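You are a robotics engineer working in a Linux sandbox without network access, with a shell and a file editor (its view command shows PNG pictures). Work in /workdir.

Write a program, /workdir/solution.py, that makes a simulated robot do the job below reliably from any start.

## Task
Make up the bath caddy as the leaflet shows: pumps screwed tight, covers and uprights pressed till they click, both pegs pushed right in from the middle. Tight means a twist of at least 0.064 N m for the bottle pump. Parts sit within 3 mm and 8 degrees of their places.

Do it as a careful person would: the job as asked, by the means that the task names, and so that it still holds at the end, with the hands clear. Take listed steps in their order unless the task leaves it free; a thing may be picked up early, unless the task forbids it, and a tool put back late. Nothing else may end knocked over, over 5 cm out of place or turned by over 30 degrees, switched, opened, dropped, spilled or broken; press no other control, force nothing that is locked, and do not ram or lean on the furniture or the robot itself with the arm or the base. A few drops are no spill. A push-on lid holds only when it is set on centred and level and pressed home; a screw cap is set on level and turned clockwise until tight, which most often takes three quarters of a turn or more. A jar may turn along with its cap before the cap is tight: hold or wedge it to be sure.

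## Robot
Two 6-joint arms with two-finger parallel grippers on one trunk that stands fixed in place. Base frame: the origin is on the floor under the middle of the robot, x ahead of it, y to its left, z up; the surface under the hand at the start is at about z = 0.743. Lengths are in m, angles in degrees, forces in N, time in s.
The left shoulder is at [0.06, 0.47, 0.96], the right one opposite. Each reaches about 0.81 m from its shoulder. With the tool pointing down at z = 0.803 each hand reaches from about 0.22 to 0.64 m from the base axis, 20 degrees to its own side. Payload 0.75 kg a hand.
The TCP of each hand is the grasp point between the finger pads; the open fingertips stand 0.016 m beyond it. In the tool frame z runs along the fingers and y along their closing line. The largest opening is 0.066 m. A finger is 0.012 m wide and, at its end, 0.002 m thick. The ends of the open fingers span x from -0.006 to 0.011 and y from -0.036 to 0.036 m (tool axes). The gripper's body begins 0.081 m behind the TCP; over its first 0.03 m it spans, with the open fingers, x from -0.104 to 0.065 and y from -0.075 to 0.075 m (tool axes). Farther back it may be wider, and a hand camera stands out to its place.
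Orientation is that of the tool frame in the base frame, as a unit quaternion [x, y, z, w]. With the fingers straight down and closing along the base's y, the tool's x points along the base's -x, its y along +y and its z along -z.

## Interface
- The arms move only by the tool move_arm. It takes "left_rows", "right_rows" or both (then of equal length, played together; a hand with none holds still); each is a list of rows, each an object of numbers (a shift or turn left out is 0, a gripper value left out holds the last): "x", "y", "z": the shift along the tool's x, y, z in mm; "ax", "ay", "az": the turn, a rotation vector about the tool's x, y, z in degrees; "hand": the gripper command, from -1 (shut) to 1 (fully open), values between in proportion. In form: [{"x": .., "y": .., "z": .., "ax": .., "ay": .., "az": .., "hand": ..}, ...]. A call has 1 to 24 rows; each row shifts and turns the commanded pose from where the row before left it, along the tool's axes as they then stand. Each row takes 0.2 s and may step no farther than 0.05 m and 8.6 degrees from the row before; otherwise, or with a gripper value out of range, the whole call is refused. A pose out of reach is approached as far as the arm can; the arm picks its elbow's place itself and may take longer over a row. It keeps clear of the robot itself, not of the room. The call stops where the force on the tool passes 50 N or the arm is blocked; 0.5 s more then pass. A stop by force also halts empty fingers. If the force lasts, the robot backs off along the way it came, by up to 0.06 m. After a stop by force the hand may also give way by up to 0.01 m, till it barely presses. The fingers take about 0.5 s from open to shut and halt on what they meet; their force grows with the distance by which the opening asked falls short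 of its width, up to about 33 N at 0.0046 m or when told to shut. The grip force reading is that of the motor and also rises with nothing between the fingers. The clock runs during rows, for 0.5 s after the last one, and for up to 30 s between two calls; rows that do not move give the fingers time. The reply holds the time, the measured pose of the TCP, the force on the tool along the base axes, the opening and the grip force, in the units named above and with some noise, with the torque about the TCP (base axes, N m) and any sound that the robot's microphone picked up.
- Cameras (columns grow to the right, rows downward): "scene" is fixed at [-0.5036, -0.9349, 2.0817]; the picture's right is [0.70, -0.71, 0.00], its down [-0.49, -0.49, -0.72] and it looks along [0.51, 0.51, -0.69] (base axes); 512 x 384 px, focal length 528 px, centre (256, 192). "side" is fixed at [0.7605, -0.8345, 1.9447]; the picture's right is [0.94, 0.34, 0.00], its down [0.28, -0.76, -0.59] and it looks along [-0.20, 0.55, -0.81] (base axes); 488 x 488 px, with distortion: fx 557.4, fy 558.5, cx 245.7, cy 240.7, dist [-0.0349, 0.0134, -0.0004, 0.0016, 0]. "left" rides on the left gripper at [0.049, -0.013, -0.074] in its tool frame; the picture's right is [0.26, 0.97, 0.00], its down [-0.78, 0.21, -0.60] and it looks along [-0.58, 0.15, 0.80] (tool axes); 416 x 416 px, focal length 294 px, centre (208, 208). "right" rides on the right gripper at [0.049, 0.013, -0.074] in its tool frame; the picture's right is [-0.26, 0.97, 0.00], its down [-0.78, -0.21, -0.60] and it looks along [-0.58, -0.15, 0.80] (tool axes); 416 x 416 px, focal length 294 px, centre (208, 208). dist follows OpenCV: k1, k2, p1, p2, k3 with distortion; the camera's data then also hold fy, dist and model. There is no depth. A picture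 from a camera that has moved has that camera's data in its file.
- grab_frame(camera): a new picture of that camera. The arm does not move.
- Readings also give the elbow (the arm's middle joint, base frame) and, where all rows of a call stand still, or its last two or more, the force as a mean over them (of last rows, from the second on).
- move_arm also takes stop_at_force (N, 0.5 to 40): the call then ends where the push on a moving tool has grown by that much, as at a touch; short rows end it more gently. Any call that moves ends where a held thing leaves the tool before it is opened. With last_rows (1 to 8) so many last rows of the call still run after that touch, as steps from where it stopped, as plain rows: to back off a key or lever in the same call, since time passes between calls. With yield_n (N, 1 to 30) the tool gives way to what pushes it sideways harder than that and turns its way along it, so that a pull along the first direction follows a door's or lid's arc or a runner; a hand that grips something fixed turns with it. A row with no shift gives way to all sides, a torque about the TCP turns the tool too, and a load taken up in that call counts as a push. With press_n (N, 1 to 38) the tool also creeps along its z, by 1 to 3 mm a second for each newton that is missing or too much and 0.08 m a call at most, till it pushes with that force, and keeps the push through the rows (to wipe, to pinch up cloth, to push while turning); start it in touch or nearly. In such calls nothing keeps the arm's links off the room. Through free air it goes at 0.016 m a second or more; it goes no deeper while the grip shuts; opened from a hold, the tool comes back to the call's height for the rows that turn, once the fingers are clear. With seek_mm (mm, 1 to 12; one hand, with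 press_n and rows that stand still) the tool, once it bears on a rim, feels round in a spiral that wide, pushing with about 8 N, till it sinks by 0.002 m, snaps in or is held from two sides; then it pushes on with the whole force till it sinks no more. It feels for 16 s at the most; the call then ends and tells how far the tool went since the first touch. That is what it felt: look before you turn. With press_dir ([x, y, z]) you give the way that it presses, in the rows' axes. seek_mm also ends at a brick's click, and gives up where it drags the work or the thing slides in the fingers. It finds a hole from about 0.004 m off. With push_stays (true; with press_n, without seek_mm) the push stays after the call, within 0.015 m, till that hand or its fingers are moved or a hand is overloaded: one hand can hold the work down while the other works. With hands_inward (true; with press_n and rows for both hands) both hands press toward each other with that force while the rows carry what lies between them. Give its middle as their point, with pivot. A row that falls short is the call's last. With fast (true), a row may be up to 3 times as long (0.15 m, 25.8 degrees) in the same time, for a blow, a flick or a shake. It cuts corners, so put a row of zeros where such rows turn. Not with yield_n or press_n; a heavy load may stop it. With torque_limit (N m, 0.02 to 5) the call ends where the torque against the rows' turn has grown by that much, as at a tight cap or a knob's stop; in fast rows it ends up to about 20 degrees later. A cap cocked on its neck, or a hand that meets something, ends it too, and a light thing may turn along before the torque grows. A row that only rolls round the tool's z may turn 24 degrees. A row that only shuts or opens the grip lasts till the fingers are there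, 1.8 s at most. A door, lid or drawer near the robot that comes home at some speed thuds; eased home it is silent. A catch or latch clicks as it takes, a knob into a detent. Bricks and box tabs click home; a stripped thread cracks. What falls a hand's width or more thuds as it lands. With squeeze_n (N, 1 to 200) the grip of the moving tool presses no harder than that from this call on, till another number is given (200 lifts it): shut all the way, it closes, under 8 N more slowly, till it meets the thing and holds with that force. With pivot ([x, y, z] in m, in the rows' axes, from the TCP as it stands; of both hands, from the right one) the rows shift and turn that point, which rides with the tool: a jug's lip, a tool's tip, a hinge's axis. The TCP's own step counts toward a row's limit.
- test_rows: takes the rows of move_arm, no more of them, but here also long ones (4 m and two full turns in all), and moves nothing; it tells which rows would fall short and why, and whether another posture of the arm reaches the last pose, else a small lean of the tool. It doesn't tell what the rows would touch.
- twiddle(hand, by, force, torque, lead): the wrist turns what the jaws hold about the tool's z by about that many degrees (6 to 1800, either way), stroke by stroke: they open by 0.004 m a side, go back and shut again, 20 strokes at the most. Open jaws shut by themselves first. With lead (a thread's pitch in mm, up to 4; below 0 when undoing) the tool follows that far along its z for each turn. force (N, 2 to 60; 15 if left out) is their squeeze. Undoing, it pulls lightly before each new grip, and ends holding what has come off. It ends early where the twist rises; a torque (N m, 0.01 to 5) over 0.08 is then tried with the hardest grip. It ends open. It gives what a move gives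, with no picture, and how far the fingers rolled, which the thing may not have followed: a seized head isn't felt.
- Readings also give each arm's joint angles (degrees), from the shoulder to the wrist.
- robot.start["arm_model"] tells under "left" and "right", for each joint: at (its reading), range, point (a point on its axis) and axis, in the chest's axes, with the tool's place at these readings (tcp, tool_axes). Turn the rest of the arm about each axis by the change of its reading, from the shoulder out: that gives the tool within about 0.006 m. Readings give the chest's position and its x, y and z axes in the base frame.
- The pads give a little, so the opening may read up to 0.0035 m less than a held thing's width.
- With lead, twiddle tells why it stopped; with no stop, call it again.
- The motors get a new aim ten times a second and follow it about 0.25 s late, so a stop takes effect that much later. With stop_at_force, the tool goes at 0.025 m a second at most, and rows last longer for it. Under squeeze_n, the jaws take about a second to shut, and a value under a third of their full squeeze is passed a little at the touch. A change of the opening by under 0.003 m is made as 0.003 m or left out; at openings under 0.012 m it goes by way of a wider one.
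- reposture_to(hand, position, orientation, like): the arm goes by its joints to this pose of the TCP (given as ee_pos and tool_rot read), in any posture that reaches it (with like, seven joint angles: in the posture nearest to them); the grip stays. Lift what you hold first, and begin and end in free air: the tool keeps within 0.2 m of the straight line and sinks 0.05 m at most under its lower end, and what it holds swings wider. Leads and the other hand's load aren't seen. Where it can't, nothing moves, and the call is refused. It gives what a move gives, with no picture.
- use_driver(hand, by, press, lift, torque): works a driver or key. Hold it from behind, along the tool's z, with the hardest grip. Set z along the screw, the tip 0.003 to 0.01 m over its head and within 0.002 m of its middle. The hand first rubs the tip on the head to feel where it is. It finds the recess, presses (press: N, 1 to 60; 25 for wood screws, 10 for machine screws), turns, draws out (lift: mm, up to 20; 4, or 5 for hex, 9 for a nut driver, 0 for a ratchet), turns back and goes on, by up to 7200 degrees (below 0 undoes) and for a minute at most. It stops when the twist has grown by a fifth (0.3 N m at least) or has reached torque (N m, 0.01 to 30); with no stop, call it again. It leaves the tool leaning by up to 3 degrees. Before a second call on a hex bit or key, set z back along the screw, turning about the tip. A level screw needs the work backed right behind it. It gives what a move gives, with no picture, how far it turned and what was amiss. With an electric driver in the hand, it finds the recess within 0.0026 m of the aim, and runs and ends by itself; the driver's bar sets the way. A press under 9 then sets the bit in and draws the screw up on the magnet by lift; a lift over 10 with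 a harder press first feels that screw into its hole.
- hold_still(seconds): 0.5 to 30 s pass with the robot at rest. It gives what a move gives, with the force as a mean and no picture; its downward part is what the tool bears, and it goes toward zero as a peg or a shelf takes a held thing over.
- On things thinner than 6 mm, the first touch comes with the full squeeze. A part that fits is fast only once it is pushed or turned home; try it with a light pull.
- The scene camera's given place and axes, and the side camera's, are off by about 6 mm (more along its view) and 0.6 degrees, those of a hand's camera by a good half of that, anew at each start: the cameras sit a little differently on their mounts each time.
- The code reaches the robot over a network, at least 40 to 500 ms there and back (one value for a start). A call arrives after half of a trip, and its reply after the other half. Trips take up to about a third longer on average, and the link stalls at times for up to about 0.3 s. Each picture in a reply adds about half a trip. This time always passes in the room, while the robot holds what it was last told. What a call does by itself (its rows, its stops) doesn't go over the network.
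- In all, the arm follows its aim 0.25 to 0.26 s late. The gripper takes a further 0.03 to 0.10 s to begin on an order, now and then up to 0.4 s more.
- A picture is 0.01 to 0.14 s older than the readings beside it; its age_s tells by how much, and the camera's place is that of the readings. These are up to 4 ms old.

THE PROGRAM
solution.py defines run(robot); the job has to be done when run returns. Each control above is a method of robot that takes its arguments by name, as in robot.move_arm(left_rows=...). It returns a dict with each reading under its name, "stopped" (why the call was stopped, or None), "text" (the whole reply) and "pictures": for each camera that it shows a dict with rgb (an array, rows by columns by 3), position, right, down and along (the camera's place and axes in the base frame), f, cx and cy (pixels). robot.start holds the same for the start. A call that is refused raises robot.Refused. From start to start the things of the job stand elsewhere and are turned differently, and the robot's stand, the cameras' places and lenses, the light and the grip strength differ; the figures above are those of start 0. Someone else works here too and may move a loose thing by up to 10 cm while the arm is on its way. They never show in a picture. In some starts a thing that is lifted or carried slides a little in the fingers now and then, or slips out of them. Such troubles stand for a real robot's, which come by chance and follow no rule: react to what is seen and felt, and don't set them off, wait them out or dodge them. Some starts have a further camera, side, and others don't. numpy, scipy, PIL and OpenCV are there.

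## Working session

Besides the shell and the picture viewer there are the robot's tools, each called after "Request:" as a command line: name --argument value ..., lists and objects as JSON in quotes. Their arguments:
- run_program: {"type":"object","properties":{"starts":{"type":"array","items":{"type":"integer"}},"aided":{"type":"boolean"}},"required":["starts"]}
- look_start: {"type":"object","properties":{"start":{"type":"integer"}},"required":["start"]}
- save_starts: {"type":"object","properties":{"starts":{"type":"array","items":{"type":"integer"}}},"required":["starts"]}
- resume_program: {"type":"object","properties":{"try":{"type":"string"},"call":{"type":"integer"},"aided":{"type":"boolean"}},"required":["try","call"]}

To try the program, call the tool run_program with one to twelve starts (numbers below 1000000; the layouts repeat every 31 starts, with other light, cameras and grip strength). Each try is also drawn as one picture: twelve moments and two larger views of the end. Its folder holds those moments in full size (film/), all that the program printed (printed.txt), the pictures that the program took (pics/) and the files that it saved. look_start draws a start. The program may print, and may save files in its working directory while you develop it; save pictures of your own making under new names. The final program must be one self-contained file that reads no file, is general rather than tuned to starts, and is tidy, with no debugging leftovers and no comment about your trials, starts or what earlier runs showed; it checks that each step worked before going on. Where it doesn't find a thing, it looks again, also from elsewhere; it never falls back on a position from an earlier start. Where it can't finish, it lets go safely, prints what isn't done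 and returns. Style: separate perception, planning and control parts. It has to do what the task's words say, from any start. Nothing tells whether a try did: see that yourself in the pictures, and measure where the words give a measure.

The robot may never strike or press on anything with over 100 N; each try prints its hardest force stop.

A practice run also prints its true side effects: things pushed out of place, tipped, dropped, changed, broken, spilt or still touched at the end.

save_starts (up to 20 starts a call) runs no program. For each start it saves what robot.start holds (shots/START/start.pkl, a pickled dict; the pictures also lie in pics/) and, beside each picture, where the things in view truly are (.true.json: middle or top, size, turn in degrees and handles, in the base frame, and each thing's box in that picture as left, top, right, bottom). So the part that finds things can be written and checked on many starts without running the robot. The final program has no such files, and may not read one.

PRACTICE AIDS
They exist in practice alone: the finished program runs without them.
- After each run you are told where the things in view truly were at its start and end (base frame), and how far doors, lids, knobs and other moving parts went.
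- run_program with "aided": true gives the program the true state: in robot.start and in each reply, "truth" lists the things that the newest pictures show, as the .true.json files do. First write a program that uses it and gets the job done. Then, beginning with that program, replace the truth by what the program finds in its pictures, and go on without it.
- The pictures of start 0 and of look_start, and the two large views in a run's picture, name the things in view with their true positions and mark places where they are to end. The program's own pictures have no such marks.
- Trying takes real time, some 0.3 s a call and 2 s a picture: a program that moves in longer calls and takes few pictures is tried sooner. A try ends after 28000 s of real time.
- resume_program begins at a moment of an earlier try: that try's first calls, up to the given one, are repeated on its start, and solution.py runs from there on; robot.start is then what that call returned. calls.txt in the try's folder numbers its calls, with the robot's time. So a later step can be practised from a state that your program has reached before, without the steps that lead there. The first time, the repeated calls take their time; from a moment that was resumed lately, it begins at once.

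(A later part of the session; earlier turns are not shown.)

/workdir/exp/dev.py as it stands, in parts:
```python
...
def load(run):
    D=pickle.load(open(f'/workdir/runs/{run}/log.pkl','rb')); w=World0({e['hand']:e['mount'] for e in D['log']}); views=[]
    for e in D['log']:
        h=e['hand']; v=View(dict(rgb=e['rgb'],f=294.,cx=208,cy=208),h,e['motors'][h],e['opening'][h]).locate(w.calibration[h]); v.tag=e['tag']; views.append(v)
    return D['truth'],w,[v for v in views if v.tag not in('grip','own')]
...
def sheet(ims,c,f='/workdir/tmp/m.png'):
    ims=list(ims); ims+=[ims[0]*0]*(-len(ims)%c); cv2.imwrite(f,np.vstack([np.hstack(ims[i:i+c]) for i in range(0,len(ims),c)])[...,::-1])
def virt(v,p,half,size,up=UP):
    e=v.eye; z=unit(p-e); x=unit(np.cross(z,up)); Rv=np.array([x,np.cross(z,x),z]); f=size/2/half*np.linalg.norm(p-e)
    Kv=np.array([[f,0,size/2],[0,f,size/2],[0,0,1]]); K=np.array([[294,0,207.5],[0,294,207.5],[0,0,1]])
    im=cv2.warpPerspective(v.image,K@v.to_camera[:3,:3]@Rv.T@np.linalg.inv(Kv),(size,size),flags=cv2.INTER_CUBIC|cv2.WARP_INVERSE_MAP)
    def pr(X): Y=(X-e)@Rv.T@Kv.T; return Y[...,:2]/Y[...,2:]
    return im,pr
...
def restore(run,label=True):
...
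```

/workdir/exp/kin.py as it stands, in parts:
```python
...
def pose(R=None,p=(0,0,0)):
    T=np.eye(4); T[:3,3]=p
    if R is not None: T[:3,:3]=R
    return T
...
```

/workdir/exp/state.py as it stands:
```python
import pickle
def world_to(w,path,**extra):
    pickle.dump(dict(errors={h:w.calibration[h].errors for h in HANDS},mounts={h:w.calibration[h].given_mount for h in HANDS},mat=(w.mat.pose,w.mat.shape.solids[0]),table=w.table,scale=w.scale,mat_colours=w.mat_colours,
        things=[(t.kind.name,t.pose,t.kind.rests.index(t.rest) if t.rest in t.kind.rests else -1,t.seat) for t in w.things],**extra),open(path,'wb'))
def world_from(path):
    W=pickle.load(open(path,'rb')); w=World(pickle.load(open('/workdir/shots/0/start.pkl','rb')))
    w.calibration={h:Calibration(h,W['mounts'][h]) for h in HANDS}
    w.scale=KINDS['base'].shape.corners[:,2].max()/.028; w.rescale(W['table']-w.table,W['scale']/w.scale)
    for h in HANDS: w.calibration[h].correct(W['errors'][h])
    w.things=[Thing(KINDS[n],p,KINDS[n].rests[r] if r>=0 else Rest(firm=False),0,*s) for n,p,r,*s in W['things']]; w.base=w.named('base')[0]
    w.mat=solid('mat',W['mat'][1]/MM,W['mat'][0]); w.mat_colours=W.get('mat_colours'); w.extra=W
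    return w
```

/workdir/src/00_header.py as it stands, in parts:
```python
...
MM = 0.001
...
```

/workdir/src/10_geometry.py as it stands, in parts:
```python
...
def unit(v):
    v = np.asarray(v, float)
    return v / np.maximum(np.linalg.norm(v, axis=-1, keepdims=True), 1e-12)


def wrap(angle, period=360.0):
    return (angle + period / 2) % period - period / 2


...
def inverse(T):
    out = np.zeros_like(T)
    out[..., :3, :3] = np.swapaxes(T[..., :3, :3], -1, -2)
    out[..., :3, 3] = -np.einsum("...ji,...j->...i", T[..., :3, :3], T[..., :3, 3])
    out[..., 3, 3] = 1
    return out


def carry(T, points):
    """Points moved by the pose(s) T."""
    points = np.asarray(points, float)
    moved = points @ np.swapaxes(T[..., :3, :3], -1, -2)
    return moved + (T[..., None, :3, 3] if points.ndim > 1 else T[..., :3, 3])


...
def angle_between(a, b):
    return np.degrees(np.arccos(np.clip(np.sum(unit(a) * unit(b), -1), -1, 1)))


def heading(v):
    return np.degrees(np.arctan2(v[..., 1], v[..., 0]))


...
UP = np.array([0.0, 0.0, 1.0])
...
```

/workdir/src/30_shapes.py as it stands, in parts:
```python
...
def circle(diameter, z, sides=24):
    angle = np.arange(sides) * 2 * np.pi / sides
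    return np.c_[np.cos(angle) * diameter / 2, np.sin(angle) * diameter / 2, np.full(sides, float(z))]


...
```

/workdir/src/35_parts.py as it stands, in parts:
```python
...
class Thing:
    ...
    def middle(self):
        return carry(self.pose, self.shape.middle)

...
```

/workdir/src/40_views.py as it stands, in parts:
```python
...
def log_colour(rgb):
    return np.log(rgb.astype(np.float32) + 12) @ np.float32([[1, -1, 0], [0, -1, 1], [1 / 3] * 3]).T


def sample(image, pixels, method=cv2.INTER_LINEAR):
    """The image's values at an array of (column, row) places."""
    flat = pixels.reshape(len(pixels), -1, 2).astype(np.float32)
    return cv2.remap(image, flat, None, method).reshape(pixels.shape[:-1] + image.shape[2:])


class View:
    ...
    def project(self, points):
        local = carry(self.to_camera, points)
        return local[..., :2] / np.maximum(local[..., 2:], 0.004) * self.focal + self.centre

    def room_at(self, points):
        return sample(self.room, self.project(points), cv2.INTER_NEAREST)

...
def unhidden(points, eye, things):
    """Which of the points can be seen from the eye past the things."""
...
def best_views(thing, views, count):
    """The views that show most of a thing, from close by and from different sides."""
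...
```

View /workdir/start0/pics/000_side.png

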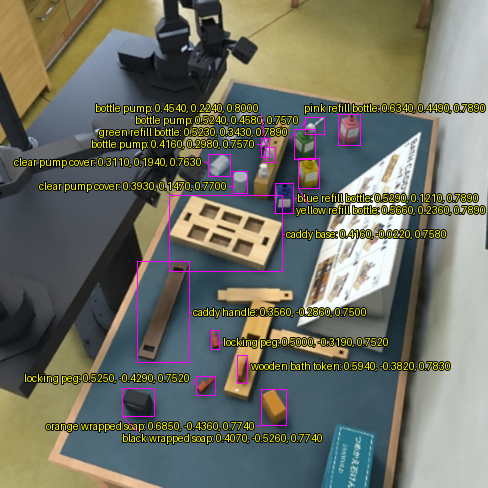

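```bash
cd /workdir && cat exp/t0.py; echo -----; cat exp/t1.py; echo -----; cat exp/t2.py; echo ----; cat exp/det.py; ls exp; cat runs/019_start0/calls.txt | tail -5; cat shots/0/pics/000_side.true.json | head -c 3500
```

```text
import pickle
np.set_printoptions(precision=1,suppress=True,linewidth=200)
LOG=[];PICS=[]
class W0: pass
def cached(run):
    W=pickle.load(open(f'/workdir/runs/{run}/world.pkl','rb')); w=W0(); w.table=W['table']; w.scale=W['scale']
    for k in KINDS.values(): k.shape.resize(w.scale)
    w.calibration={h:Calibration(h,W['mounts'][h]) for h in HANDS}
    for h in HANDS: w.calibration[h].correct(W['errors'][h])
    w.things=[Thing(KINDS[n],p,KINDS[n].rests[r]) for n,p,r in W['things']]; w.base=w.things[0]
    return w
class A0(Arm):
    def send(s,rows,**o):
        try: Arm.send(s,rows,**o)
        finally:
            r=s.reply; h=s.hand; LOG.append(dict(h=h,aim=s.aim.copy(),m=s.motors,F=r[h+'_force'],M=r[h+'_wrist_torque'],t=r['time'],bias=s.bias.copy()))
            x=[l for l in r['text'].split('\n') if l and not l.startswith(('time','left','right','chest'))]
            if x: print('   EXTRA',x)
    def over(s,T,z):
        T0=s.tool; a=shift(z=max(0,z-T0[2,3]))@T0; b=shift(z=max(0,z-T[2,3]))@T
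        qa,qb=posture(s.hand,a),posture(s.hand,b); assert joint_margin(qb)>-3,qb
        s.follow(np.vstack([s.line(T0,a),np.linspace(qa,qb,8)[1:],s.line(b,T)]))
    def pic(s,tag):
        v=s.look(); PICS.append((tag,dict(rgb=v.image,f=294.,cx=208,cy=208),s.hand,s.motors,s.opening)); return v
    def say(s,tag,goal=None):
        r=s.reply; h=s.hand; e=pose_gap(goal,s.tool) if goal is not None else np.zeros(6)
        print(f"{r['time']:.0f} {tag}: e {e[:3]*1000} {np.degrees(e[3:])} F {np.array(r[h+'_force'])} op {s.opening*1000:.1f} g {r[h+'_grip_force']}")
def pinch(hand,p,close,tilt,k=1,flip=False):
    "pad centre at p; closing along close; leaning so that it points away from the shoulder"
    best=None
    for sg in (1,-1):
        y=unit(close)*sg; out=np.cross(y,UP); out=unit(out*np.sign(out@(p-shoulder(hand))))
        z=-UP*np.cos(np.radians(tilt))+out*np.sin(np.radians(tilt)); T=shift(*p); T[:3,:3]=np.c_[np.cross(y,z),y,z]; T=T@shift(-.0035,0,-.008)
        q=posture(hand,T); c=-abs(q[5]+q[3]) if not flip else abs(q[5]+q[3])
        if best is None or c>best[0]: best=c,T
    return best[1]
def find(w,n,i=0): return [t for t in w.things if t.kind.name==n][i]
def park(h): return shift(.3,.45*SIDE[h],1.05)@TOOL_DOWN
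def pick(w,a,t,T,width,sq,z=.1):
    a.jaws(min(.066,width+.02)); a.over(shift(z=.05)@T,w.table+.17); a.settle(shift(z=.05)@T,[0,0,0],.001); a.say('hover',shift(z=.05)@T); a.pic('hover')
    a.glide(T); a.say('down',T); a.settle(T,[0,0,0],.001); a.say('settled',T); a.jaws(0,sq); a.say('shut',T)
    H=inverse(a.tool)@t.pose; H=shift(0,-carry(H,[0,0,.03])[1],0)@H
    a.glide(shift(z=z)@T); a.say('lifted',shift(z=z)@T); v=a.pic('lifted'); t.pose=a.tool@H
    s=fit_things([t],[v],[],leeway(2,2,3,2)); H2=inverse(a.tool)@t.pose; e=unscrew(inverse(H)@H2); print('   in hand',round(s,2),e[:3]*1000,np.degrees(e[3:]))
    return H
def insert(w,a,t,H,seat,rim,over=.006,zt=.19):
    T=seat@inverse(H); top=shift(z=rim+.005)@T; P=carry(H,[[0,0,0]])
    a.over(shift(z=.02)@top,w.table+zt); a.glide(top,5); a.say('top',top); a.settle(top,P,.0006); a.say('top settled',top); v=a.pic('top')
    t.pose=a.tool@H; b=Thing(w.base.kind,w.base.pose); s=fit_things([b],[v],w.things[1:],leeway(3,spin=1)); e=pose_gap(w.base.pose,b.pose); print('   base',round(s,2),e[:3]*1000,np.degrees(e[3:]))
    p0=t.pose; s=fit_things([t],[v],w.things,leeway(1.5,1,3,2),pivot=carry(a.tool,[.0035,0,.008])); e=pose_gap(p0,t.pose); print('   held',round(s,2),e[:3]*1000,np.degrees(e[3:]))
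    H=inverse(a.tool)@t.pose; T=b.pose@inverse(w.base.pose)@seat@inverse(H); top=shift(z=rim+.003)@T; w.base.pose=b.pose
    a.settle(top,P,.0006); a.say('top again',top)
    for d in (rim-.006,rim/3,0,-over): a.follow(a.line(top,shift(z=d)@T),4,free=False); top=shift(z=d)@T; a.say('in %.0f'%(d*1000),T)
    t.pose=a.tool@H
    return T
def release(w,a,by=.01,z=.08):
    T=a.tool; a.command([a.aim_for(a.motors)],5); a.jaws(min(.066,a.opening+by)); a.say('open',T); a.glide(shift(z=z)@T); a.pic('after')
def run(robot):
    try: test(robot)
    finally: pickle.dump(dict(log=LOG,pics=PICS),open('t.pkl','wb'))
-----
def test(robot):
    w=cached('011_start0'); k=w.scale*MM; A={h:A0(robot,h,w.calibration[h]) for h in HANDS}
    for h in HANDS: A[h].follow([posture(h,park(h))])
    if w.base.pose[1,0]<0: w.base.pose=w.base.pose@turn('z',180)
    a=A['right']; t=find(w,'token')
    H=pick(w,a,t,pinch('right',carry(t.pose,[0,0,50*k]),t.pose[:3,1],0),.008,20,.06)
    S=min((w.base.pose@shift(0,0,6*k)@turn('z',y) for y in(0,180)),key=lambda S:-S[:3,0]@t.pose[:3,0])
    insert(w,a,t,H,S,22*k,zt=.14); release(w,a,z=.05)
    t=find(w,'black soap')
    H=pick(w,a,t,pinch('right',carry(t.pose,[0,0,44*k]),t.pose[:3,1],0),.028,15)
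    S=max((w.base.pose@shift(0,38*k,6*k)@turn('z',y) for y in(0,180)),key=lambda S:-abs(posture('right',S@inverse(H))[5]))
    insert(w,a,t,H,S,22*k,zt=.15); release(w,a); a.over(park('right'),.9)
    a=A['left']; t=find(w,'green bottle')
    H=pick(w,a,t,pinch('left',carry(t.pose,[0,0,52*k]),max(t.pose[:3,:2].T,key=lambda c:abs(c[1])),30),.042,15)
    S=max((w.base.pose@shift(62*k,38*k,6*k)@turn('z',y) for y in(0,90,180,270)),key=lambda S:np.nan_to_num(-abs(posture('left',S@inverse(H))[3]),nan=-999))
    insert(w,a,t,H,S,22*k); release(w,a)
    pickle.dump([t.pose for t in w.things],open('poses.pkl','wb'))
-----
def test(robot):
    w=cached('011_start0'); k=w.scale*MM; A={h:A0(robot,h,w.calibration[h]) for h in HANDS}
    for t,p in zip(w.things,pickle.load(open('/workdir/runs/013_start0/poses.pkl','rb'))): t.pose=p
    a=A['left']; t=min([t for t in w.things if t.kind.name=='pump' and t.rest.hidden],key=lambda t:t.pose[1,3])
    p=carry(t.pose,[0,0,69*k])
    H=pick(w,a,t,pinch('left',p,np.cross(UP,p-shoulder('left')),30),.027,15,.09)
    S=max((w.base.pose@shift(62*k,38*k,(6+73.7-59)*k)@turn('z',y) for y in range(0,360,10)),key=lambda S:np.nan_to_num(-abs(posture('left',S@inverse(H))[3]),nan=-999))
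    T=S@inverse(H); top=shift(z=.085)@T; a.over(top,w.table+.2); a.settle(top,carry(H,[[0,0,0]]),.001); a.pic('top')
    for d in (.02,.012,.008,.004,0,-.004): a.follow(a.line(top,shift(z=d)@T),8,free=False); top=shift(z=d)@T; a.say('in %.0f'%(d*1000),T)
    a.pic('in'); release(w,a,z=.06); a.over(park('left'),.9)
    a=A['right']; p=carry(S,[0,0,72*k]); T=pinch('right',p,np.cross(UP,p-shoulder('right')),0)@shift(.0035)
    a.jaws(.04); a.over(shift(z=.05)@T,w.table+.2); a.pic('hover'); a.glide(T); a.settle(T,[0,0,0],.001); a.say('down',T); a.pic('down')
    for i in range(3):
        r=robot.twiddle(hand='right',by=360,force=20,torque=.075,lead=3); a.note(r); print(r['text'] if i==0 else r['text'][-300:],r['stopped'],[k for k in r if not k.startswith(('left','right'))]); a.say('tw',T); a.pic('tw')
        if r['stopped']: break
    a.anchor(); a.glide(shift(z=.06)@a.tool); a.pic('up')
----
exec(open('/workdir/exp/dev.py').read())
run=sys.argv[1]; t0=time.time(); truth,w,views=load(run)
assert calibrate_on_base(w,[v for v in views if v.tag=='base']); refine_calibration(w,views); t1=time.time()
for h in HANDS:
    m=mat_colour([v for v in views if v.hand==h],w.table)
    for v in views:
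        if v.hand==h: v.label(m)
grid=ColourGrid(views,w.table,w.things); s=''; w.mat=find_mat(grid)
for n,k in list(KINDS.items())[1:]:
    f=detect(w,grid,k,COUNT.get(n,1),w.things); w.things+=f; s+=f" {n[:3]}:{','.join('%d'%(t.score*100) for t in f)}({w.runner_up*100:.0f})"+('MISSING' if len(f)<COUNT.get(n,1) else '')
    if n=='handle': refine_calibration(w,views)
    if n in('handle','upright'): grid=ColourGrid(views,w.table,w.things)
t2=time.time(); refine_calibration(w,views)
for t in w.things: confirm(t,views,[o for o in w.things if o is not t])
print(run,'k %.3f t %.0f %.0f %.0f'%(w.scale,t1-t0,t2-t1,time.time()-t2),compare(w,truth),'\n   ',s)
im,pr=ortho(views,w.table+.016); draw(im,pr,w.things); cv2.putText(im,run,(5,15),0,.5,(255,0,0)); cv2.imwrite(f'/workdir/tmp/o_{run.split("start")[1]}.png',im[...,::-1])
pickle.dump(dict(errors={h:w.calibration[h].errors for h in HANDS},mounts={h:w.calibration[h].given_mount for h in HANDS},mat=(w.mat.pose,w.mat.shape.solids[0]),table=w.table,scale=w.scale,things=[(t.kind.name,t.pose,t.kind.rests.index(t.rest)) for t in w.things]),open(f'/workdir/runs/{run}/world.pkl','wb'))
arm0.py
basefit.py
blue.py
colours.py
core0.py
cov.py
crops.py
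ctl.py
det.py
dev.py
dry.py
e1.py
e2.py
e3.py
e4.py
e5.py
errfit.py
fake.py
grip.py
grip2.py
kin.py
leaf.py
mat.py
ortho.py
pickviews.py
plan.py
poe.py
pv.py
pv2.py
shapefit.py
show.py
state.py
t0.py
t1.py
t2.py
t3.py
211 402.6 s move_arm
212 404.7 s move_arm
213 407.6 s move_arm
214 409.7 s move_arm
215 409.9 s grab_frame
{"time_s": 0.0, "things": [{"name": "caddy base", "centre": [0.416, -0.022, 0.758], "size": [0.264, 0.144, 0.029], "yaw": -1.0, "tilt": 0, "foot_top_z": [0.743, 0.772], "box": [169, 195, 282, 271]}, {"name": "blue refill bottle", "centre": [0.529, 0.121, 0.789], "size": [0.043, 0.043, 0.091], "yaw": 22.0, "tilt": 0, "foot_top_z": [0.743, 0.834], "box": [275, 183, 293, 213]}, {"name": "pink refill bottle", "centre": [0.634, 0.449, 0.789], "size": [0.043, 0.043, 0.091], "yaw": 38.0, "tilt": 0, "foot_top_z": [0.743, 0.834], "box": [338, 114, 360, 145]}, {"name": "green refill bottle", "centre": [0.523, 0.343, 0.789], "size": [0.043, 0.043, 0.091], "yaw": -38.0, "tilt": 0, "foot_top_z": [0.743, 0.834], "box": [294, 129, 315, 159]}, {"name": "yellow refill bottle", "centre": [0.566, 0.236, 0.789], "size": [0.043, 0.043, 0.091], "yaw": 127.0, "tilt": 0, "foot_top_z": [0.743, 0.834], "box": [298, 158, 319, 188]}, {"name": "orange wrapped soap", "centre": [0.685, -0.436, 0.774], "size": [0.052, 0.029, 0.062], "yaw": 140.0, "tilt": 0, "foot_top_z": [0.743, 0.805], "box": [261, 389, 286, 425]}, {"name": "black wrapped soap", "centre": [0.407, -0.526, 0.774], "size": [0.052, 0.029, 0.062], "yaw": 5.0, "tilt": 0, "foot_top_z": [0.743, 0.805], "box": [122, 388, 154, 416]}, {"name": "wooden bath token", "centre": [0.594, -0.382, 0.783], "size": [0.05, 0.008, 0.072], "yaw": -86.0, "tilt": 0, "foot_top_z": [0.747, 0.819], "box": [237, 355, 247, 383]}, {"name": "caddy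 handle", "centre": [0.356, -0.286, 0.75], "size": [0.268, 0.039, 0.012], "yaw": -84.0, "tilt": 0, "foot_top_z": [0.743, 0.756], "box": [137, 261, 189, 362]}, {"name": "locking peg", "centre": [0.525, -0.429, 0.752], "size": [0.049, 0.014, 0.018], "yaw": 65.0, "tilt": 0, "foot_top_z": [0.743, 0.761], "box": [196, 376, 215, 395]}, {"name": "locking peg", "centre": [0.5, -0.319, 0.752], "size": [0.049, 0.014, 0.018], "yaw": 123.0, "tilt": 0, "foot_top_z": [0.743, 0.761], "box": [211, 330, 219, 349]}, {"name": "bottle pump", "centre": [0.524, 0.458, 0.757], "size": [0.027, 0.027, 0.101], "yaw": -26.0, "tilt": 91, "foot_top_z": [0.741, 0.773], "box": [305, 117, 324, 134]}, {"name": "clear pump cover", "centre": [0.393, 0.147, 0.77], "size": [0.04, 0.04, 0.053], "yaw": -110.0, "tilt": 0, "foot_top_z": [0.744, 0.796], "box": [233, 171, 247, 193]}, {"name": "bottle pump", "centre": [0.416, 0.298, 0.757], "size": [0.027, 0.027, 0.101], "yaw": -171.0, "tilt": 91, "foot_top_z": [0.741, 0.773], "box": [261, 138, 269, 157]}, {"name": "clear pump cover", "centre": [0.311, 0.194, 0.763], "size": [0.04, 0.04, 0.053], "yaw": 74.0, "tilt": 90, "foot_top_z": [0.743, 0.783], "box": [208, 154, 230, 176]}, {"name": "bottle pump", "centre": [0.454, 0.224, 0.8], "size": [0.027, 0.027, 0.101], "yaw": -86.0, "tilt": 0, "foot_top_z": [0.75, 0.851], "box": [265, 147, 275, 162]}]}
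```

```bash
cd /workdir && export OMP_NUM_THREADS=1 && (for i in 0 2 4 6 8 10; do python3 exp/det.py 011_start$i; done > tmp/a.txt 2>&1 & for i in 1 3 5 7 9; do python3 exp/det.py 011_start$i; done > tmp/b.txt 2>&1; wait); cat tmp/a.txt tmp/b.txt | cut -c1-260
```

```text
011_start0 k 1.031 t 1 13 3 off [5.28 2.37 0.1 ] med 0.5 
     lea:38(17) pum:85(27) tok:63(17) han:82(0) yel:81(0) gre:69(0) pin:81(0) blu:69(42) bla:80(0) ora:84(0) upr:78,75(9) tok:76(42) peg:80,80(0) cov:94,94,89,77(24) pum:85,84,82,82(24)
011_start2 k 1.048 t 1 14 3 off [-0.83  0.84 -1.93] med 0.6 
     lea:(18)MISSING pum:78(27) tok:89(27) han:75(0) yel:84(0) gre:79(0) pin:85(0) blu:61(34) bla:79(0) ora:90(0) upr:91,75(14) tok:75(52) peg:80,78(0) cov:90,86,81,77(23) pum:86,83,80,79(26)
011_start4 k 1.027 t 1 16 3 off [-2.56  1.01 -0.83] med 0.5 
     lea:(28)MISSING pum:84(32) tok:91(25) han:89(0) yel:83(14) gre:78(0) pin:89(0) blu:61(27) bla:50(17) ora:89(0) upr:87,87(13) tok:71(39) peg:81,81(0) cov:92,89,89,85(27) pum:85,83,82,81(23)
011_start6 k 0.938 t 2 14 3 off [-1.88  1.45 -2.91] med 0.6 
     lea:47(42) pum:93(42) tok:88(20) han:89(1) yel:81(0) gre:70(0) pin:76(0) blu:62(23) bla:52(22) ora:88(0) upr:91,78(52) tok:82(73) peg:83,82(0) cov:93,92,92,91(39) pum:90,85,82,75(19)
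011_start8 k 0.953 t 1 16 4 off [-5.86  4.25 -1.87] med 0.6 
     lea:(23)MISSING pum:92(33) tok:89(18) han:90(0) yel:80(0) gre:66(0) pin:74(0) blu:58(30) bla:70(6) ora:86(0) upr:74,72(13) tok:77(43) peg:81,79(0) cov:69,60,54,52(41) pum:82,82,81,81(19)
011_start10 k 0.977 t 1 13 3 off [-2.   -3.7  -0.37] med 0.5 
     lea:61(19) pum:85(29) tok:78(18) han:83(0) yel:78(0) gre:61(0) pin:82(0) blu:55(36) bla:73(0) ora:70(0) upr:90,86(39) tok:68(37) peg:77,72(0) cov:88,81,78,71(31) pum:83,81,78,72(20)
011_start1 k 1.063 t 2 15 3 off [ 0.08  0.14 -0.49] med 0.6 
     lea:(18)MISSING pum:60(31) tok:76(19) han:90(0) yel:68(16) gre:63(0) pin:76(0) blu:62(23) bla:70(0) ora:83(0) upr:90,80(15) tok:77(37) peg:83,80(0) cov:92,90,90,79(26) pum:85,83,79,72(28)
011_start3 k 1.008 t 1 14 3 off [-7.77  2.96 -1.47] med 0.7 
     lea:(19)MISSING pum:88(30) tok:80(23) han:95(0) yel:78(0) gre:75(0) pin:83(0) blu:70(26) bla:73(0) ora:91(0) upr:90,83(11) tok:79(45) peg:80,79(0) cov:89,87,82,68(26) pum:87,84,82,81(26)
011_start5 k 0.994 t 2 15 3 off [ 5.26 -9.28 -1.29] med 0.7 
     lea:62(20) pum:81(23) tok:84(23) han:88(0) yel:69(8) gre:60(0) pin:71(0) blu:54(32) bla:67(0) ora:85(0) upr:88,70(8) tok:80(39) peg:79,73(0) cov:92,91,90,82(41) pum:85,82,82,78(27)
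011_start7 k 1.035 t 2 15 3 off [-2.43 -3.73 -2.07] med 0.6 
     lea:(19)MISSING pum:82(31) tok:83(24) han:88(0) yel:77(0) gre:70(0) pin:77(0) blu:63(27) bla:63(0) ora:85(0) upr:84,73(12) tok:66(35) peg:74,72(0) cov:95,91,89,80(23) pum:86,83,81,80(14)
011_start9 k 1.062 t 1 18 3 off [-0.96  1.03 -1.73] med 0.5 
     lea:(20)MISSING pum:88(28) tok:87(18) han:86(0) yel:82(0) gre:69(0) pin:81(0) blu:71(38) bla:77(0) ora:83(0) upr:87,48(32) tok:75(45) peg:80,77(0) cov:77,72,70,52(32) pum:85,81,80,80(30)
```

```bash
cd /workdir && export OMP_NUM_THREADS=1 && python3 -c "
import cv2,numpy as np
ims=[cv2.imread(f'tmp/o_{i}.png') for i in (1,5,6,8)]
print(ims[0].shape)
cv2.imwrite('tmp/m.png',np.vstack([np.hstack(ims[:2]),np.hstack(ims[2:])]))"; cat exp/leaf.py
```

```text
(480, 933, 3)
exec(open('/workdir/exp/dev.py').read())
from scipy.spatial import cKDTree
def leaf(W=446,z0=8,run=140,H=325,W2=446): return Shape([np.vstack([block((0,3),W,(z0,z0)),block((run,run+3),W2,(H,H))])],pitch=8.1)
truth,w,views=restore('012_start0',False); views+=restore('011_start0',False)[2]
P=dict(W=446,z0=8,run=140,H=325,W2=446); K=KINDS['leaflet']; t=Thing(K,shift(.670,.007,w.table)@turn('z',2))
for R in(20,15,10,8,5,3,3):
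    K.shape=leaf(**P); dP=[]
    for n in P:
        q=leaf(**{**P,n:P[n]+.003}).points; d=(q[cKDTree(q).query(K.shape.points)[1]]-K.shape.points)/.003; d[np.linalg.norm(d,axis=1)>.003]=0; dP.append(d)
    F=find_edges(views,[t],[],R); X,g,r=map(np.concatenate,zip(*(e.linearised() for e in F))); idx=np.concatenate([e.index for e in F])
    x=robust_step(np.c_[g[:,:2],np.cross(X-t.pose[:3,3],g)[:,2],np.einsum('pnk,nk->np',np.array(dP)[:,idx],g@t.pose[:3,:3])],r,np.concatenate([e.weight for e in F]),R/3,np.r_[.01,.01,.1,[10.]*5],np.zeros(8))
    t.pose=shift(*x[:2])@t.pose@turn('z',np.degrees(x[2]))
    for n,d in zip(P,x[3:]): P[n]+=d
print(P,edge_support(F),t.pose[:3,3])
ims=[]
for v in best_views(t,views,8):
    im=v.image.copy()
    for u in v.project(carry(t.pose,K.shape.points)): cv2.circle(im,tuple(u.round().clip(-999,999).astype(int).tolist()),1,(255,0,255),-1)
    ims.append(im)
sheet(ims,4)
```

View /workdir/tmp/m.png

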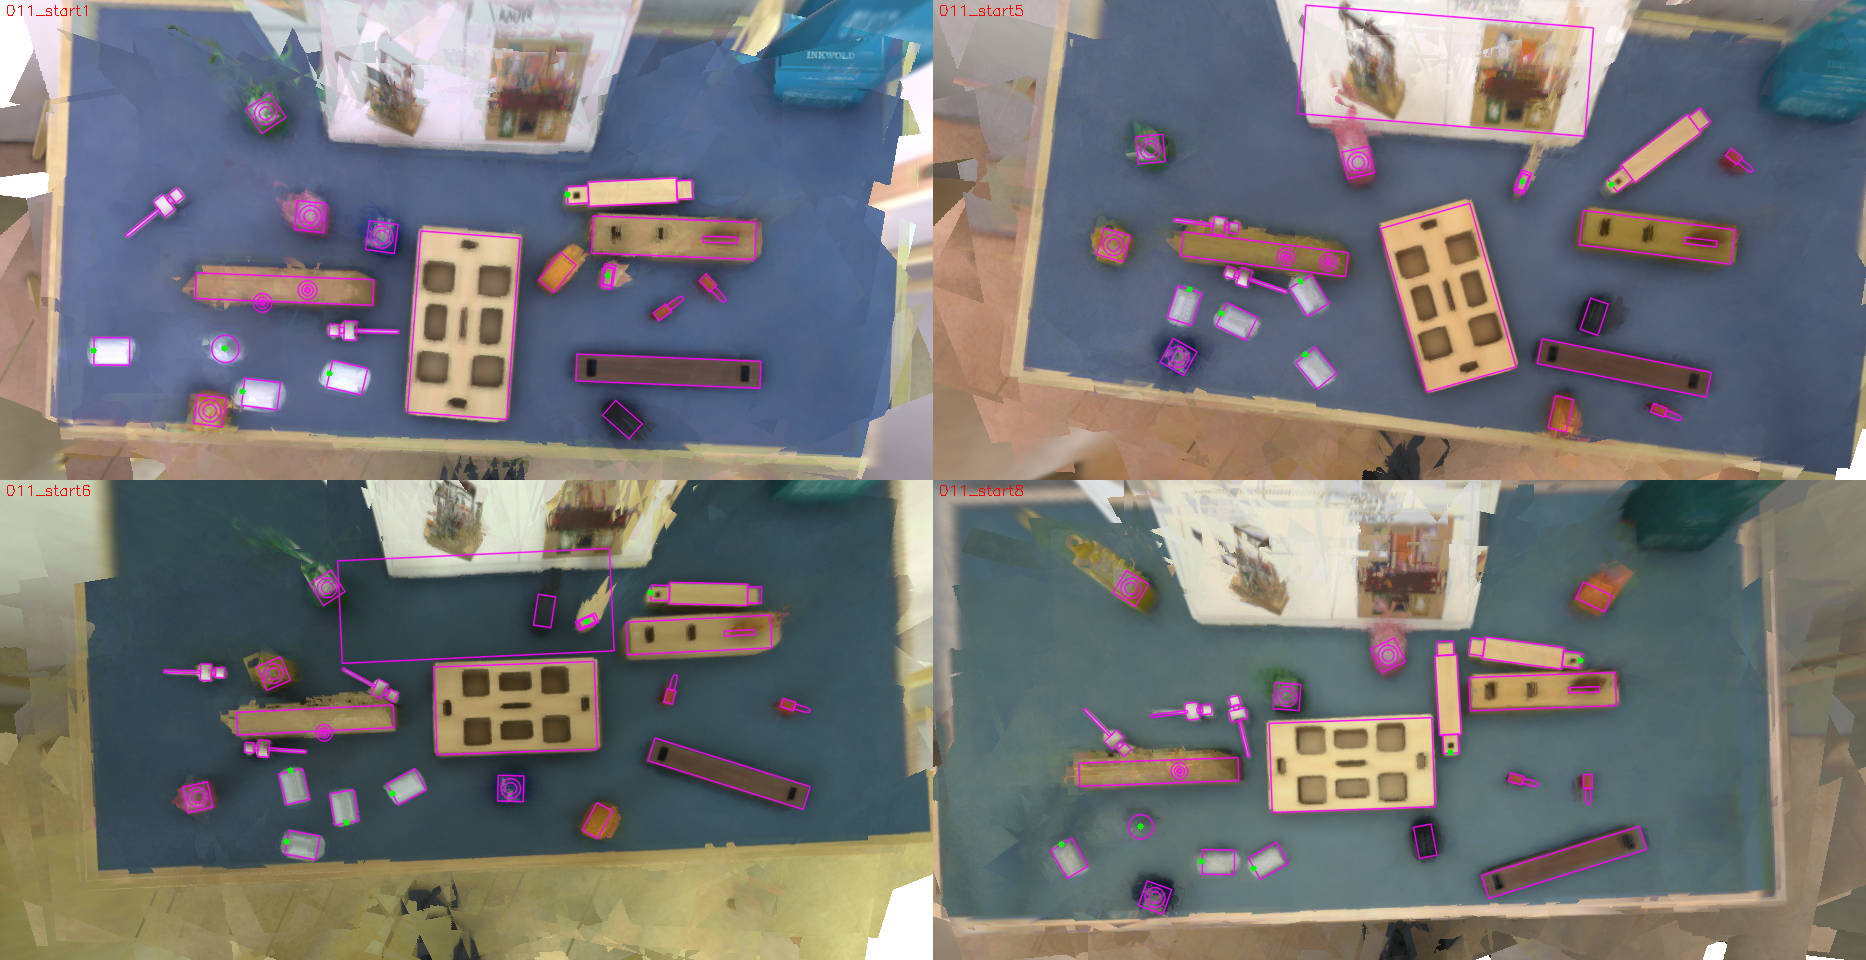

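```bash
cd /workdir && export OMP_NUM_THREADS=1 && cat > tmp/x.py <<'E'
exec(open('/workdir/exp/dev.py').read())
ims=[]
for run in ('011_start1','011_start6','011_start5'):
    truth,w,views=restore(run,False); rack=[t for t in w.things if t.kind.name=='pump rack'][0]
    P=[t for t in w.things if t.kind.name=='pump']
    for t in P: print(run,carry(inverse(rack.pose),t.pose[:3,3])*1000/w.scale,carry(inverse(rack.pose),carry(t.pose,[0,0,.068]))*1000/w.scale,angle_between(t.pose[:3,2],UP))
    t=max([t for t in P if t.pose[2,2]>.9],key=lambda t:abs(carry(inverse(rack.pose),t.middle)[1])) if run!='011_start5' else max(P,key=lambda t:t.middle[0])
    for v in best_views(t,views,5): ims.append(virt(v,t.middle,.09,260)[0])
sheet(ims,5)
E
python3 tmp/x.py
```

```text
011_start1 [225.49 -66.41  14.86] [ 177.46 -108.62   13.27] 91.42791140411023
011_start1 [-162.61   54.12   14.11] [-98.65  54.79  12.97] 91.01297406862865
011_start1 [-32.1    0.17   6.41] [-32.34   0.21  70.39] 0.22075804711259417
011_start1 [30.15 20.43  6.19] [30.3  20.56 70.17] 0.17475430812117226
011_start6 [238.61 -89.6   12.79] [166.33 -84.37  11.86] 90.73244115037137
011_start6 [-47.47 -79.84  13.38] [-109.34  -42.09   12.73] 90.51394453873554
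011_start6 [17.81 49.98 14.12] [89.73 41.1  12.83] 91.01825341119407
011_start6 [-12.47  20.14   6.49] [-13.01  21.07  78.96] 0.849485441942735
011_start5 [-97.12  -0.12   6.43] [-97.39   0.07  74.82] 0.27316027070909915
011_start5 [-31.87  -0.35   6.55] [-32.37  -0.01  74.94] 0.5133179350794109
011_start5 [-40.5   52.56  14.47] [26.39 38.36 12.98] 91.24769853244337
011_start5 [141.15 -34.47  13.49] [ 72.78 -33.48  11.96] 91.28488901933987
```

View /workdir/tmp/m.png

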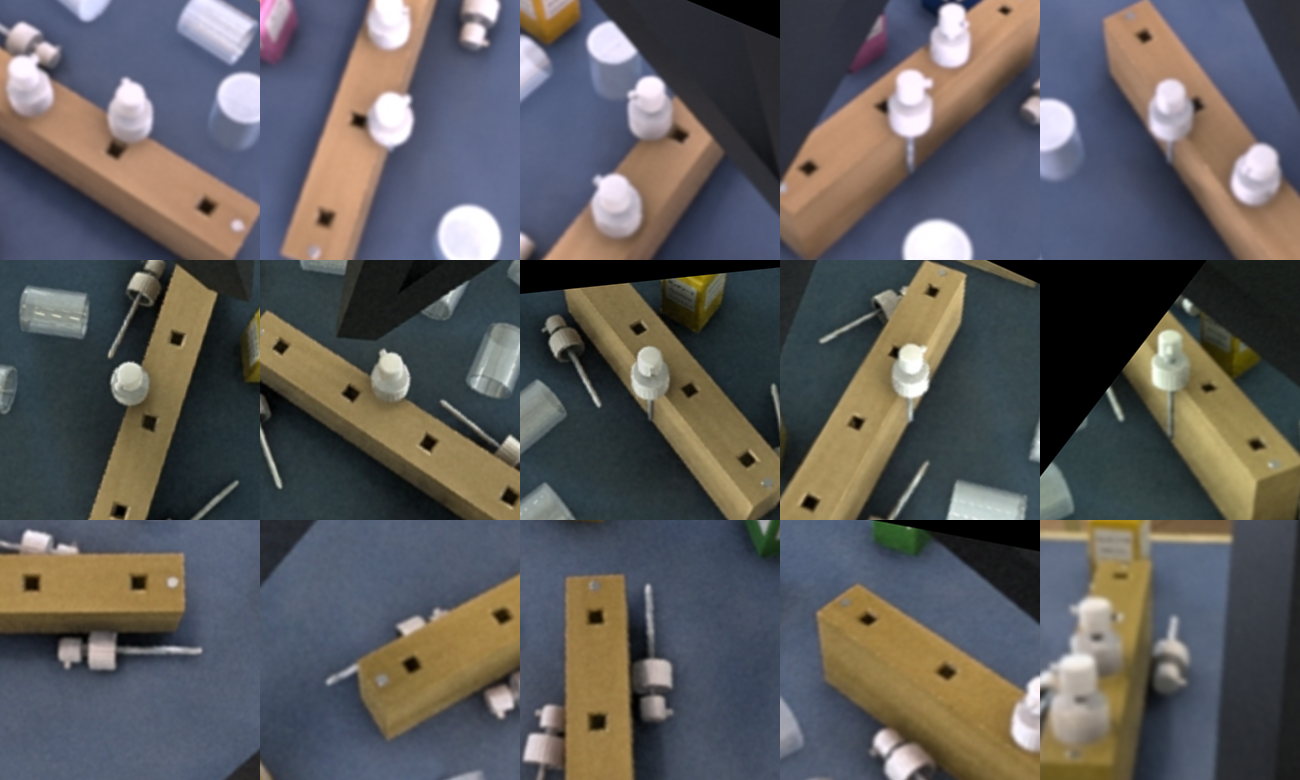

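```bash
cd /workdir && export OMP_NUM_THREADS=1 && python3 -c "
import pickle
s=pickle.load(open('shots/0/start.pkl','rb')); m=s['arm_model']['right']
print({k:(v['range'] if isinstance(v,dict) else [j['range'] for j in v] if k=='joints' else '') for k,v in m.items()})
"; python3 -m cProfile -s cumtime exp/plan.py 011_start0 | head -40 | cut -c1-900 | awk '{ if (NR==1) print; else print substr($0,1,130)}'
```

```text
{'at': '', 'range': '', 'point': '', 'axis': '', 'slides': '', 'tcp': '', 'tool_axes': ''}
start0: base [ 0.42 -0.02] -1 > [ 0.41 -0.04] -66 R15>15(0.3) tok R3>0(0.3) soa R15>15(1.1) soa R30>30(3.6) bot L15>15(4.5) L30>30(1.1) bot L15>15(0.3) bot L30>30(1.5) bot L0>0(0.2) pum L30>30(1.6)/r pum L0>0(0.5)/l pum L6>1(5.8) L31>60(2.2)/r pum L27>1(12.2) L46>45(1.4)/l cov L30>30(1.3)/r0 cov L30>60(1.7)/l0 cov L45>45(3.5)/r0 cov L45>45(1.3)/l0 upr R30>30(8.7) R45>45(2.7)/r0 upr R30>30(11.8) R45>45(3.2)/l0 han R0>0(1.7) peg R0>0(1.4)/r0 peg R15>15(2.0)/l0 t132
         128264304 function calls (128248145 primitive calls) in 134.241 seconds

   Ordered by: cumulative time

   ncalls  tottime  percall  cumtime  percall filename:lineno(function)
    417/1    0.008    0.000  134.283  134.283 {built-in method builtins.exec}
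        1    0.080    0.080  134.283  134.283 plan.py:1(<module>)
    21749    0.330    0.000  122.952    0.006 54_grasps.py:67(vet)
    73315    0.798    0.000  121.906    0.002 50_paths.py:18(clearance)
       85    0.134    0.002  118.120    1.390 54_grasps.py:140(vetted_holds)
   146636   48.546    0.000  113.113    0.001 44_detect.py:122(distance_to)
       60    0.011    0.000   75.432    1.257 54_grasps.py:151(takes_of)
       25    0.014    0.001   49.091    1.964 54_grasps.py:159(plan_move)
 21668956   25.770    0.000   25.770    0.000 {method 'reduce' of 'numpy.ufunc' objects}
  3889465   16.026    0.000   20.889    0.000 10_geometry.py:42(carry)
  3518758    1.657    0.000   19.731    0.000 35_parts.py:52(corners)
 11006649    3.658    0.000   18.063    0.000 {method 'min' of 'numpy.ndarray' objects}
 10561313    3.386    0.000   18.031    0.000 {method 'max' of 'numpy.ndarray' objects}
 10561391    1.938    0.000   14.645    0.000 _methods.py:41(_amax)
 11006727    2.070    0.000   14.405    0.000 _methods.py:45(_amin)
   293523    0.339    0.000    8.751    0.000 35_parts.py:56(distance)
    74310    1.937    0.000    5.238    0.000 20_kinematics.py:18(link_frames)
  4183204    1.229    0.000    4.251    0.000 fromnumeric.py:577(swapaxes)
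   294995    1.962    0.000    3.856    0.000 30_shapes.py:92(distance)
        1    0.583    0.583    3.343    3.343 54_grasps.py:237(stations_for_base)
     1586    0.066    0.000    3.243    0.002 54_grasps.py:58(holds)
  4196779    1.538    0.000    3.073    0.000 fromnumeric.py:51(_wrapfunc)
   464427    2.729    0.000    3.059    0.000 10_geometry.py:14(turn)
        6    0.002    0.000    3.018    0.503 54_grasps.py:205(plan_press)
   293718    1.438    0.000    2.987    0.000 10_geometry.py:34(inverse)
       12    0.002    0.000    2.972    0.248 54_grasps.py:181(best_hold)
       32    0.012    0.000    2.882    0.090 54_grasps.py:100(best_chain)
     1598    0.635    0.000    2.826    0.002 54_grasps.py:45(reachable)
  3594168    2.430    0.000    2.430    0.000 {built-in method numpy.arange}
    73547    0.871    0.000    2.244    0.000 function_base.py:26(linspace)
       21    0.016    0.001    2.171    0.103 30_shapes.py:45(__init__)
       23    1.372    0.060    2.096    0.091 30_shapes.py:25(skin)
     3206    0.736    0.000    1.307    0.000 20_kinematics.py:56(posture)
        1    0.000    0.000    1.171    1.171 35_parts.py:1(<module>)
```

```bash
cd /workdir && export OMP_NUM_THREADS=1 && python3 -c "
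import pickle
s=pickle.load(open('shots/0/start.pkl','rb'))
print(s['arm_model']['right']['range'],s['arm_model']['left']['range'])
print([k for k in s])
"; cat exp/cov.py; cat exp/dry.py; grep -h -A3 EXTRA runs/01[3-9]*/printed.txt | grep EXTRA | sort | uniq -c | cut -c1-250 | head -20
```

```text
[[-175.0, 175.0], [-104.0, 70.0], [0.0, 0.0], [2.0, 178.0], [-175.0, 175.0], [-105.0, 126.0], [-175.0, 175.0]] [[-175.0, 175.0], [-104.0, 70.0], [0.0, 0.0], [2.0, 178.0], [-175.0, 175.0], [-105.0, 126.0], [-175.0, 175.0]]
['stopped', 'text', 'time', 'left_ee_pos', 'left_tool_rot', 'left_force', 'left_wrist_torque', 'left_opening', 'left_grip_force', 'left_joint angles', 'left_elbow', 'right_ee_pos', 'right_tool_rot', 'right_force', 'right_wrist_torque', 'right_opening', 'right_grip_force', 'right_joint angles', 'right_elbow', 'chest position', 'chest axes', 'pictures', 'arm_model']
exec(open('/workdir/exp/dev.py').read())
ims=[]
for n in (0,5,8,9):
    truth,w,views=restore(f'011_start{n}',False)
    for th in [t for t in w.things if t.kind.name=='cover' and t.pose[2,2]<.5][:2]:
        for z,s in ((0,-1),(.0504*w.scale,1)):
            p=carry(th.pose,[0,0,z]); vs=sorted([v for v in views if v.room_at(p[None])[0]>20],key=lambda v:-s*unit(v.eye-p)@th.pose[:3,2])
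            for v in vs[:2]:
                im=virt(v,th.middle,.04,150)[0]; cv2.putText(im,'%s %.2f'%('top' if z else 'bot',s*unit(v.eye-p)@th.pose[:3,2]),(2,12),0,.4,(255,255,0)); ims.append(im)
sheet(ims,8)
exec(open('/workdir/exp/dev.py').read()); t0=time.time(); exec(open('/workdir/exp/fake.py').read())
print(len(FINGER),len(GRIPPER_BODY),{n:len(k.shape.skin) for n,k in KINDS.items()})
r=Fake(); w=World(r.start); wp=Workplace(r,w); V=[]
for h in HANDS:
    V+=wp.look_over_half(h,14); print(r.t,time.time()-t0)
    V+=wp.look_round(wp.arms[h],carry(shift(.5,0,.743),rim(0,0,.2,.12,.028)),10,(.26,.4),1.); print(r.t,time.time()-t0)
print(np.array([v.motors for v in V[:24]]).round().astype(int).T)
P=np.array([[(x,y,.77) for y in np.arange(.66,-.67,-.04)] for x in np.arange(.86,.22,-.04)])
print(sum((v.room_at(P)>2)*1 for v in V))
      1    EXTRA ['heard: snap']
```

```bash
cd /workdir && export OMP_NUM_THREADS=1 && python3 exp/cov.py
```

```text
(no output)
```

View /workdir/tmp/m.png

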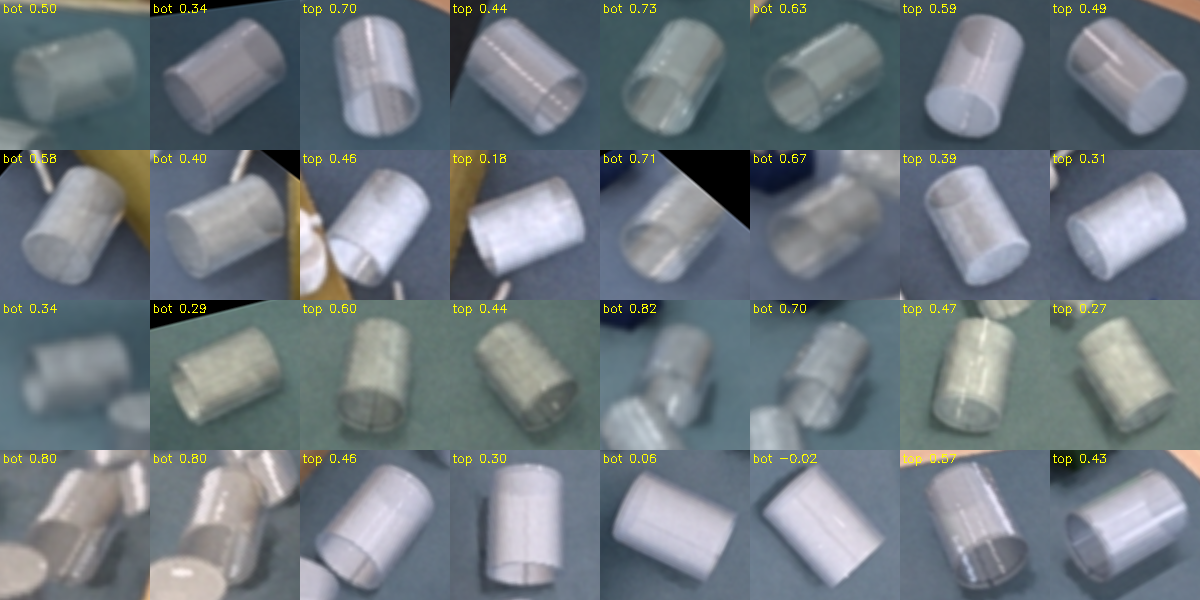

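```bash
cd /workdir && export OMP_NUM_THREADS=1 && cat > tmp/x.py <<'E'
exec(open('/workdir/exp/dev.py').read())
for n in range(0,5):
    truth=pickle.load(open(f'/workdir/runs/011_start{n}/log.pkl','rb'))['truth']; w=world_from(f'/workdir/runs/011_start{n}/world.pkl')
    for t in truth:
        if t['tilt']>45:
            a=min(w.things,key=lambda a:np.linalg.norm(a.middle-t['centre'])); print(n,a.kind.name,t['yaw'],round(heading(a.pose[:,2])),[k for k in t if k not in('name','centre','size','yaw','tilt','foot_top_z')])
E
python3 tmp/x.py; ls runs/011_start0 runs/019_start0
```

```text
0 pump -26.0 -112 []
0 pump -171.0 103 []
0 cover 74.0 74 []
1 pump 39.0 -51 []
1 cover -103.0 77 []
1 cover 83.0 83 []
2 pump 176.0 90 []
2 cover -92.0 89 []
2 cover -117.0 63 []
3 pump 74.0 41 []
3 cover -176.0 4 []
3 pump 139.0 53 []
3 pump 123.0 90 []
4 pump -11.0 -95 []
4 cover -106.0 89 []
4 cover -103.0 92 []
runs/011_start0:
cal.pkl
calls.txt
film
film.png
log.pkl
pics
printed.txt
solution.py
world.pkl

runs/019_start0:
calls.txt
film
film.png
pics
poses.pkl
printed.txt
solution.py
t.pkl
```

```bash
cd /workdir && export OMP_NUM_THREADS=1 && cat > tmp/x.py <<'E'
exec(open('/workdir/exp/dev.py').read())
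def feats(w,th,views):
    out=[]
    for z,s in ((0,-1),(.0504*w.scale,1)):
        disc=carry(th.pose,np.vstack([circle(d*w.scale,z/MM,n) for d,n in((10,6),(20,12),(30,18))])*MM); r=[]
        for v in views:
            c=s*unit(v.eye-disc.mean(0))@th.pose[:3,2]
            if c>.25 and v.room_at(disc).min()>1 and unhidden(disc,v.eye,[t for t in w.things if t is not th]).all():
                L=log_colour(sample(v.image,v.project(disc))); r.append((L[:,2].std(),c/np.linalg.norm(v.eye-disc[0])))
        r=np.array(r); out.append((np.average(r[:,0],weights=r[:,1]**2) if len(r) else np.nan,len(r)))
    return out
for n in range(0,11):
    truth,w,views=restore(f'011_start{n}',False); s=f'{n}: '
    for a in w.things:
        if a.kind.name=='cover' and a.pose[2,2]<.5:
            t=min(truth,key=lambda t:np.linalg.norm(a.middle-t['centre'])); f=feats(w,a,views); lab='?'
            if np.linalg.norm(a.middle-t['centre'])<.02:
                lab='T'
                if abs(wrap(t['yaw']-heading(a.pose[:,2])))>90: f=f[::-1]
            s+=f' {lab} {f[0][0]*100:.1f}({f[0][1]})/{f[1][0]*100:.1f}({f[1][1]})  '
    print(s)
E
python3 tmp/x.py
```

```text
0:  ? 4.8(3)/13.9(2)   T 14.2(8)/5.7(4)   ? 7.8(5)/nan(0)  
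1:  T 7.7(7)/nan(0)   T 5.3(4)/15.5(11)   ? 14.1(2)/8.8(1)  
2:  T 14.2(4)/6.6(9)   T 16.1(3)/8.5(12)   ? nan(0)/12.9(5)   ? 9.3(1)/13.1(1)  
3:  T 10.1(8)/nan(0)   ? 12.3(5)/10.2(1)   ? 7.3(8)/10.8(2)  
4:  T 14.8(2)/9.1(7)   ? nan(0)/8.1(5)   T 13.3(3)/9.0(3)   ? nan(0)/12.5(3)  
5:  T 6.2(5)/nan(0)   T 7.5(3)/14.5(6)   T 6.8(5)/13.0(1)   ? 10.7(1)/8.1(3)  
6:  ? 6.1(4)/17.9(3)   ? 8.1(2)/17.9(2)   T 13.6(2)/7.4(5)   T 13.4(1)/10.6(3)  
7:  T 5.7(4)/14.6(8)   ? 7.7(1)/15.5(1)   ? 10.6(2)/14.5(1)  
8:  ? 14.2(2)/7.8(2)   T 14.8(9)/8.1(2)   T 13.7(3)/9.1(9)  
9:  T 9.2(8)/12.4(3)   ? nan(0)/11.7(3)   ? 15.9(2)/7.3(2)  
10:  T 13.6(6)/5.4(4)   T nan(0)/6.1(4)   ? nan(0)/10.3(4)  
```

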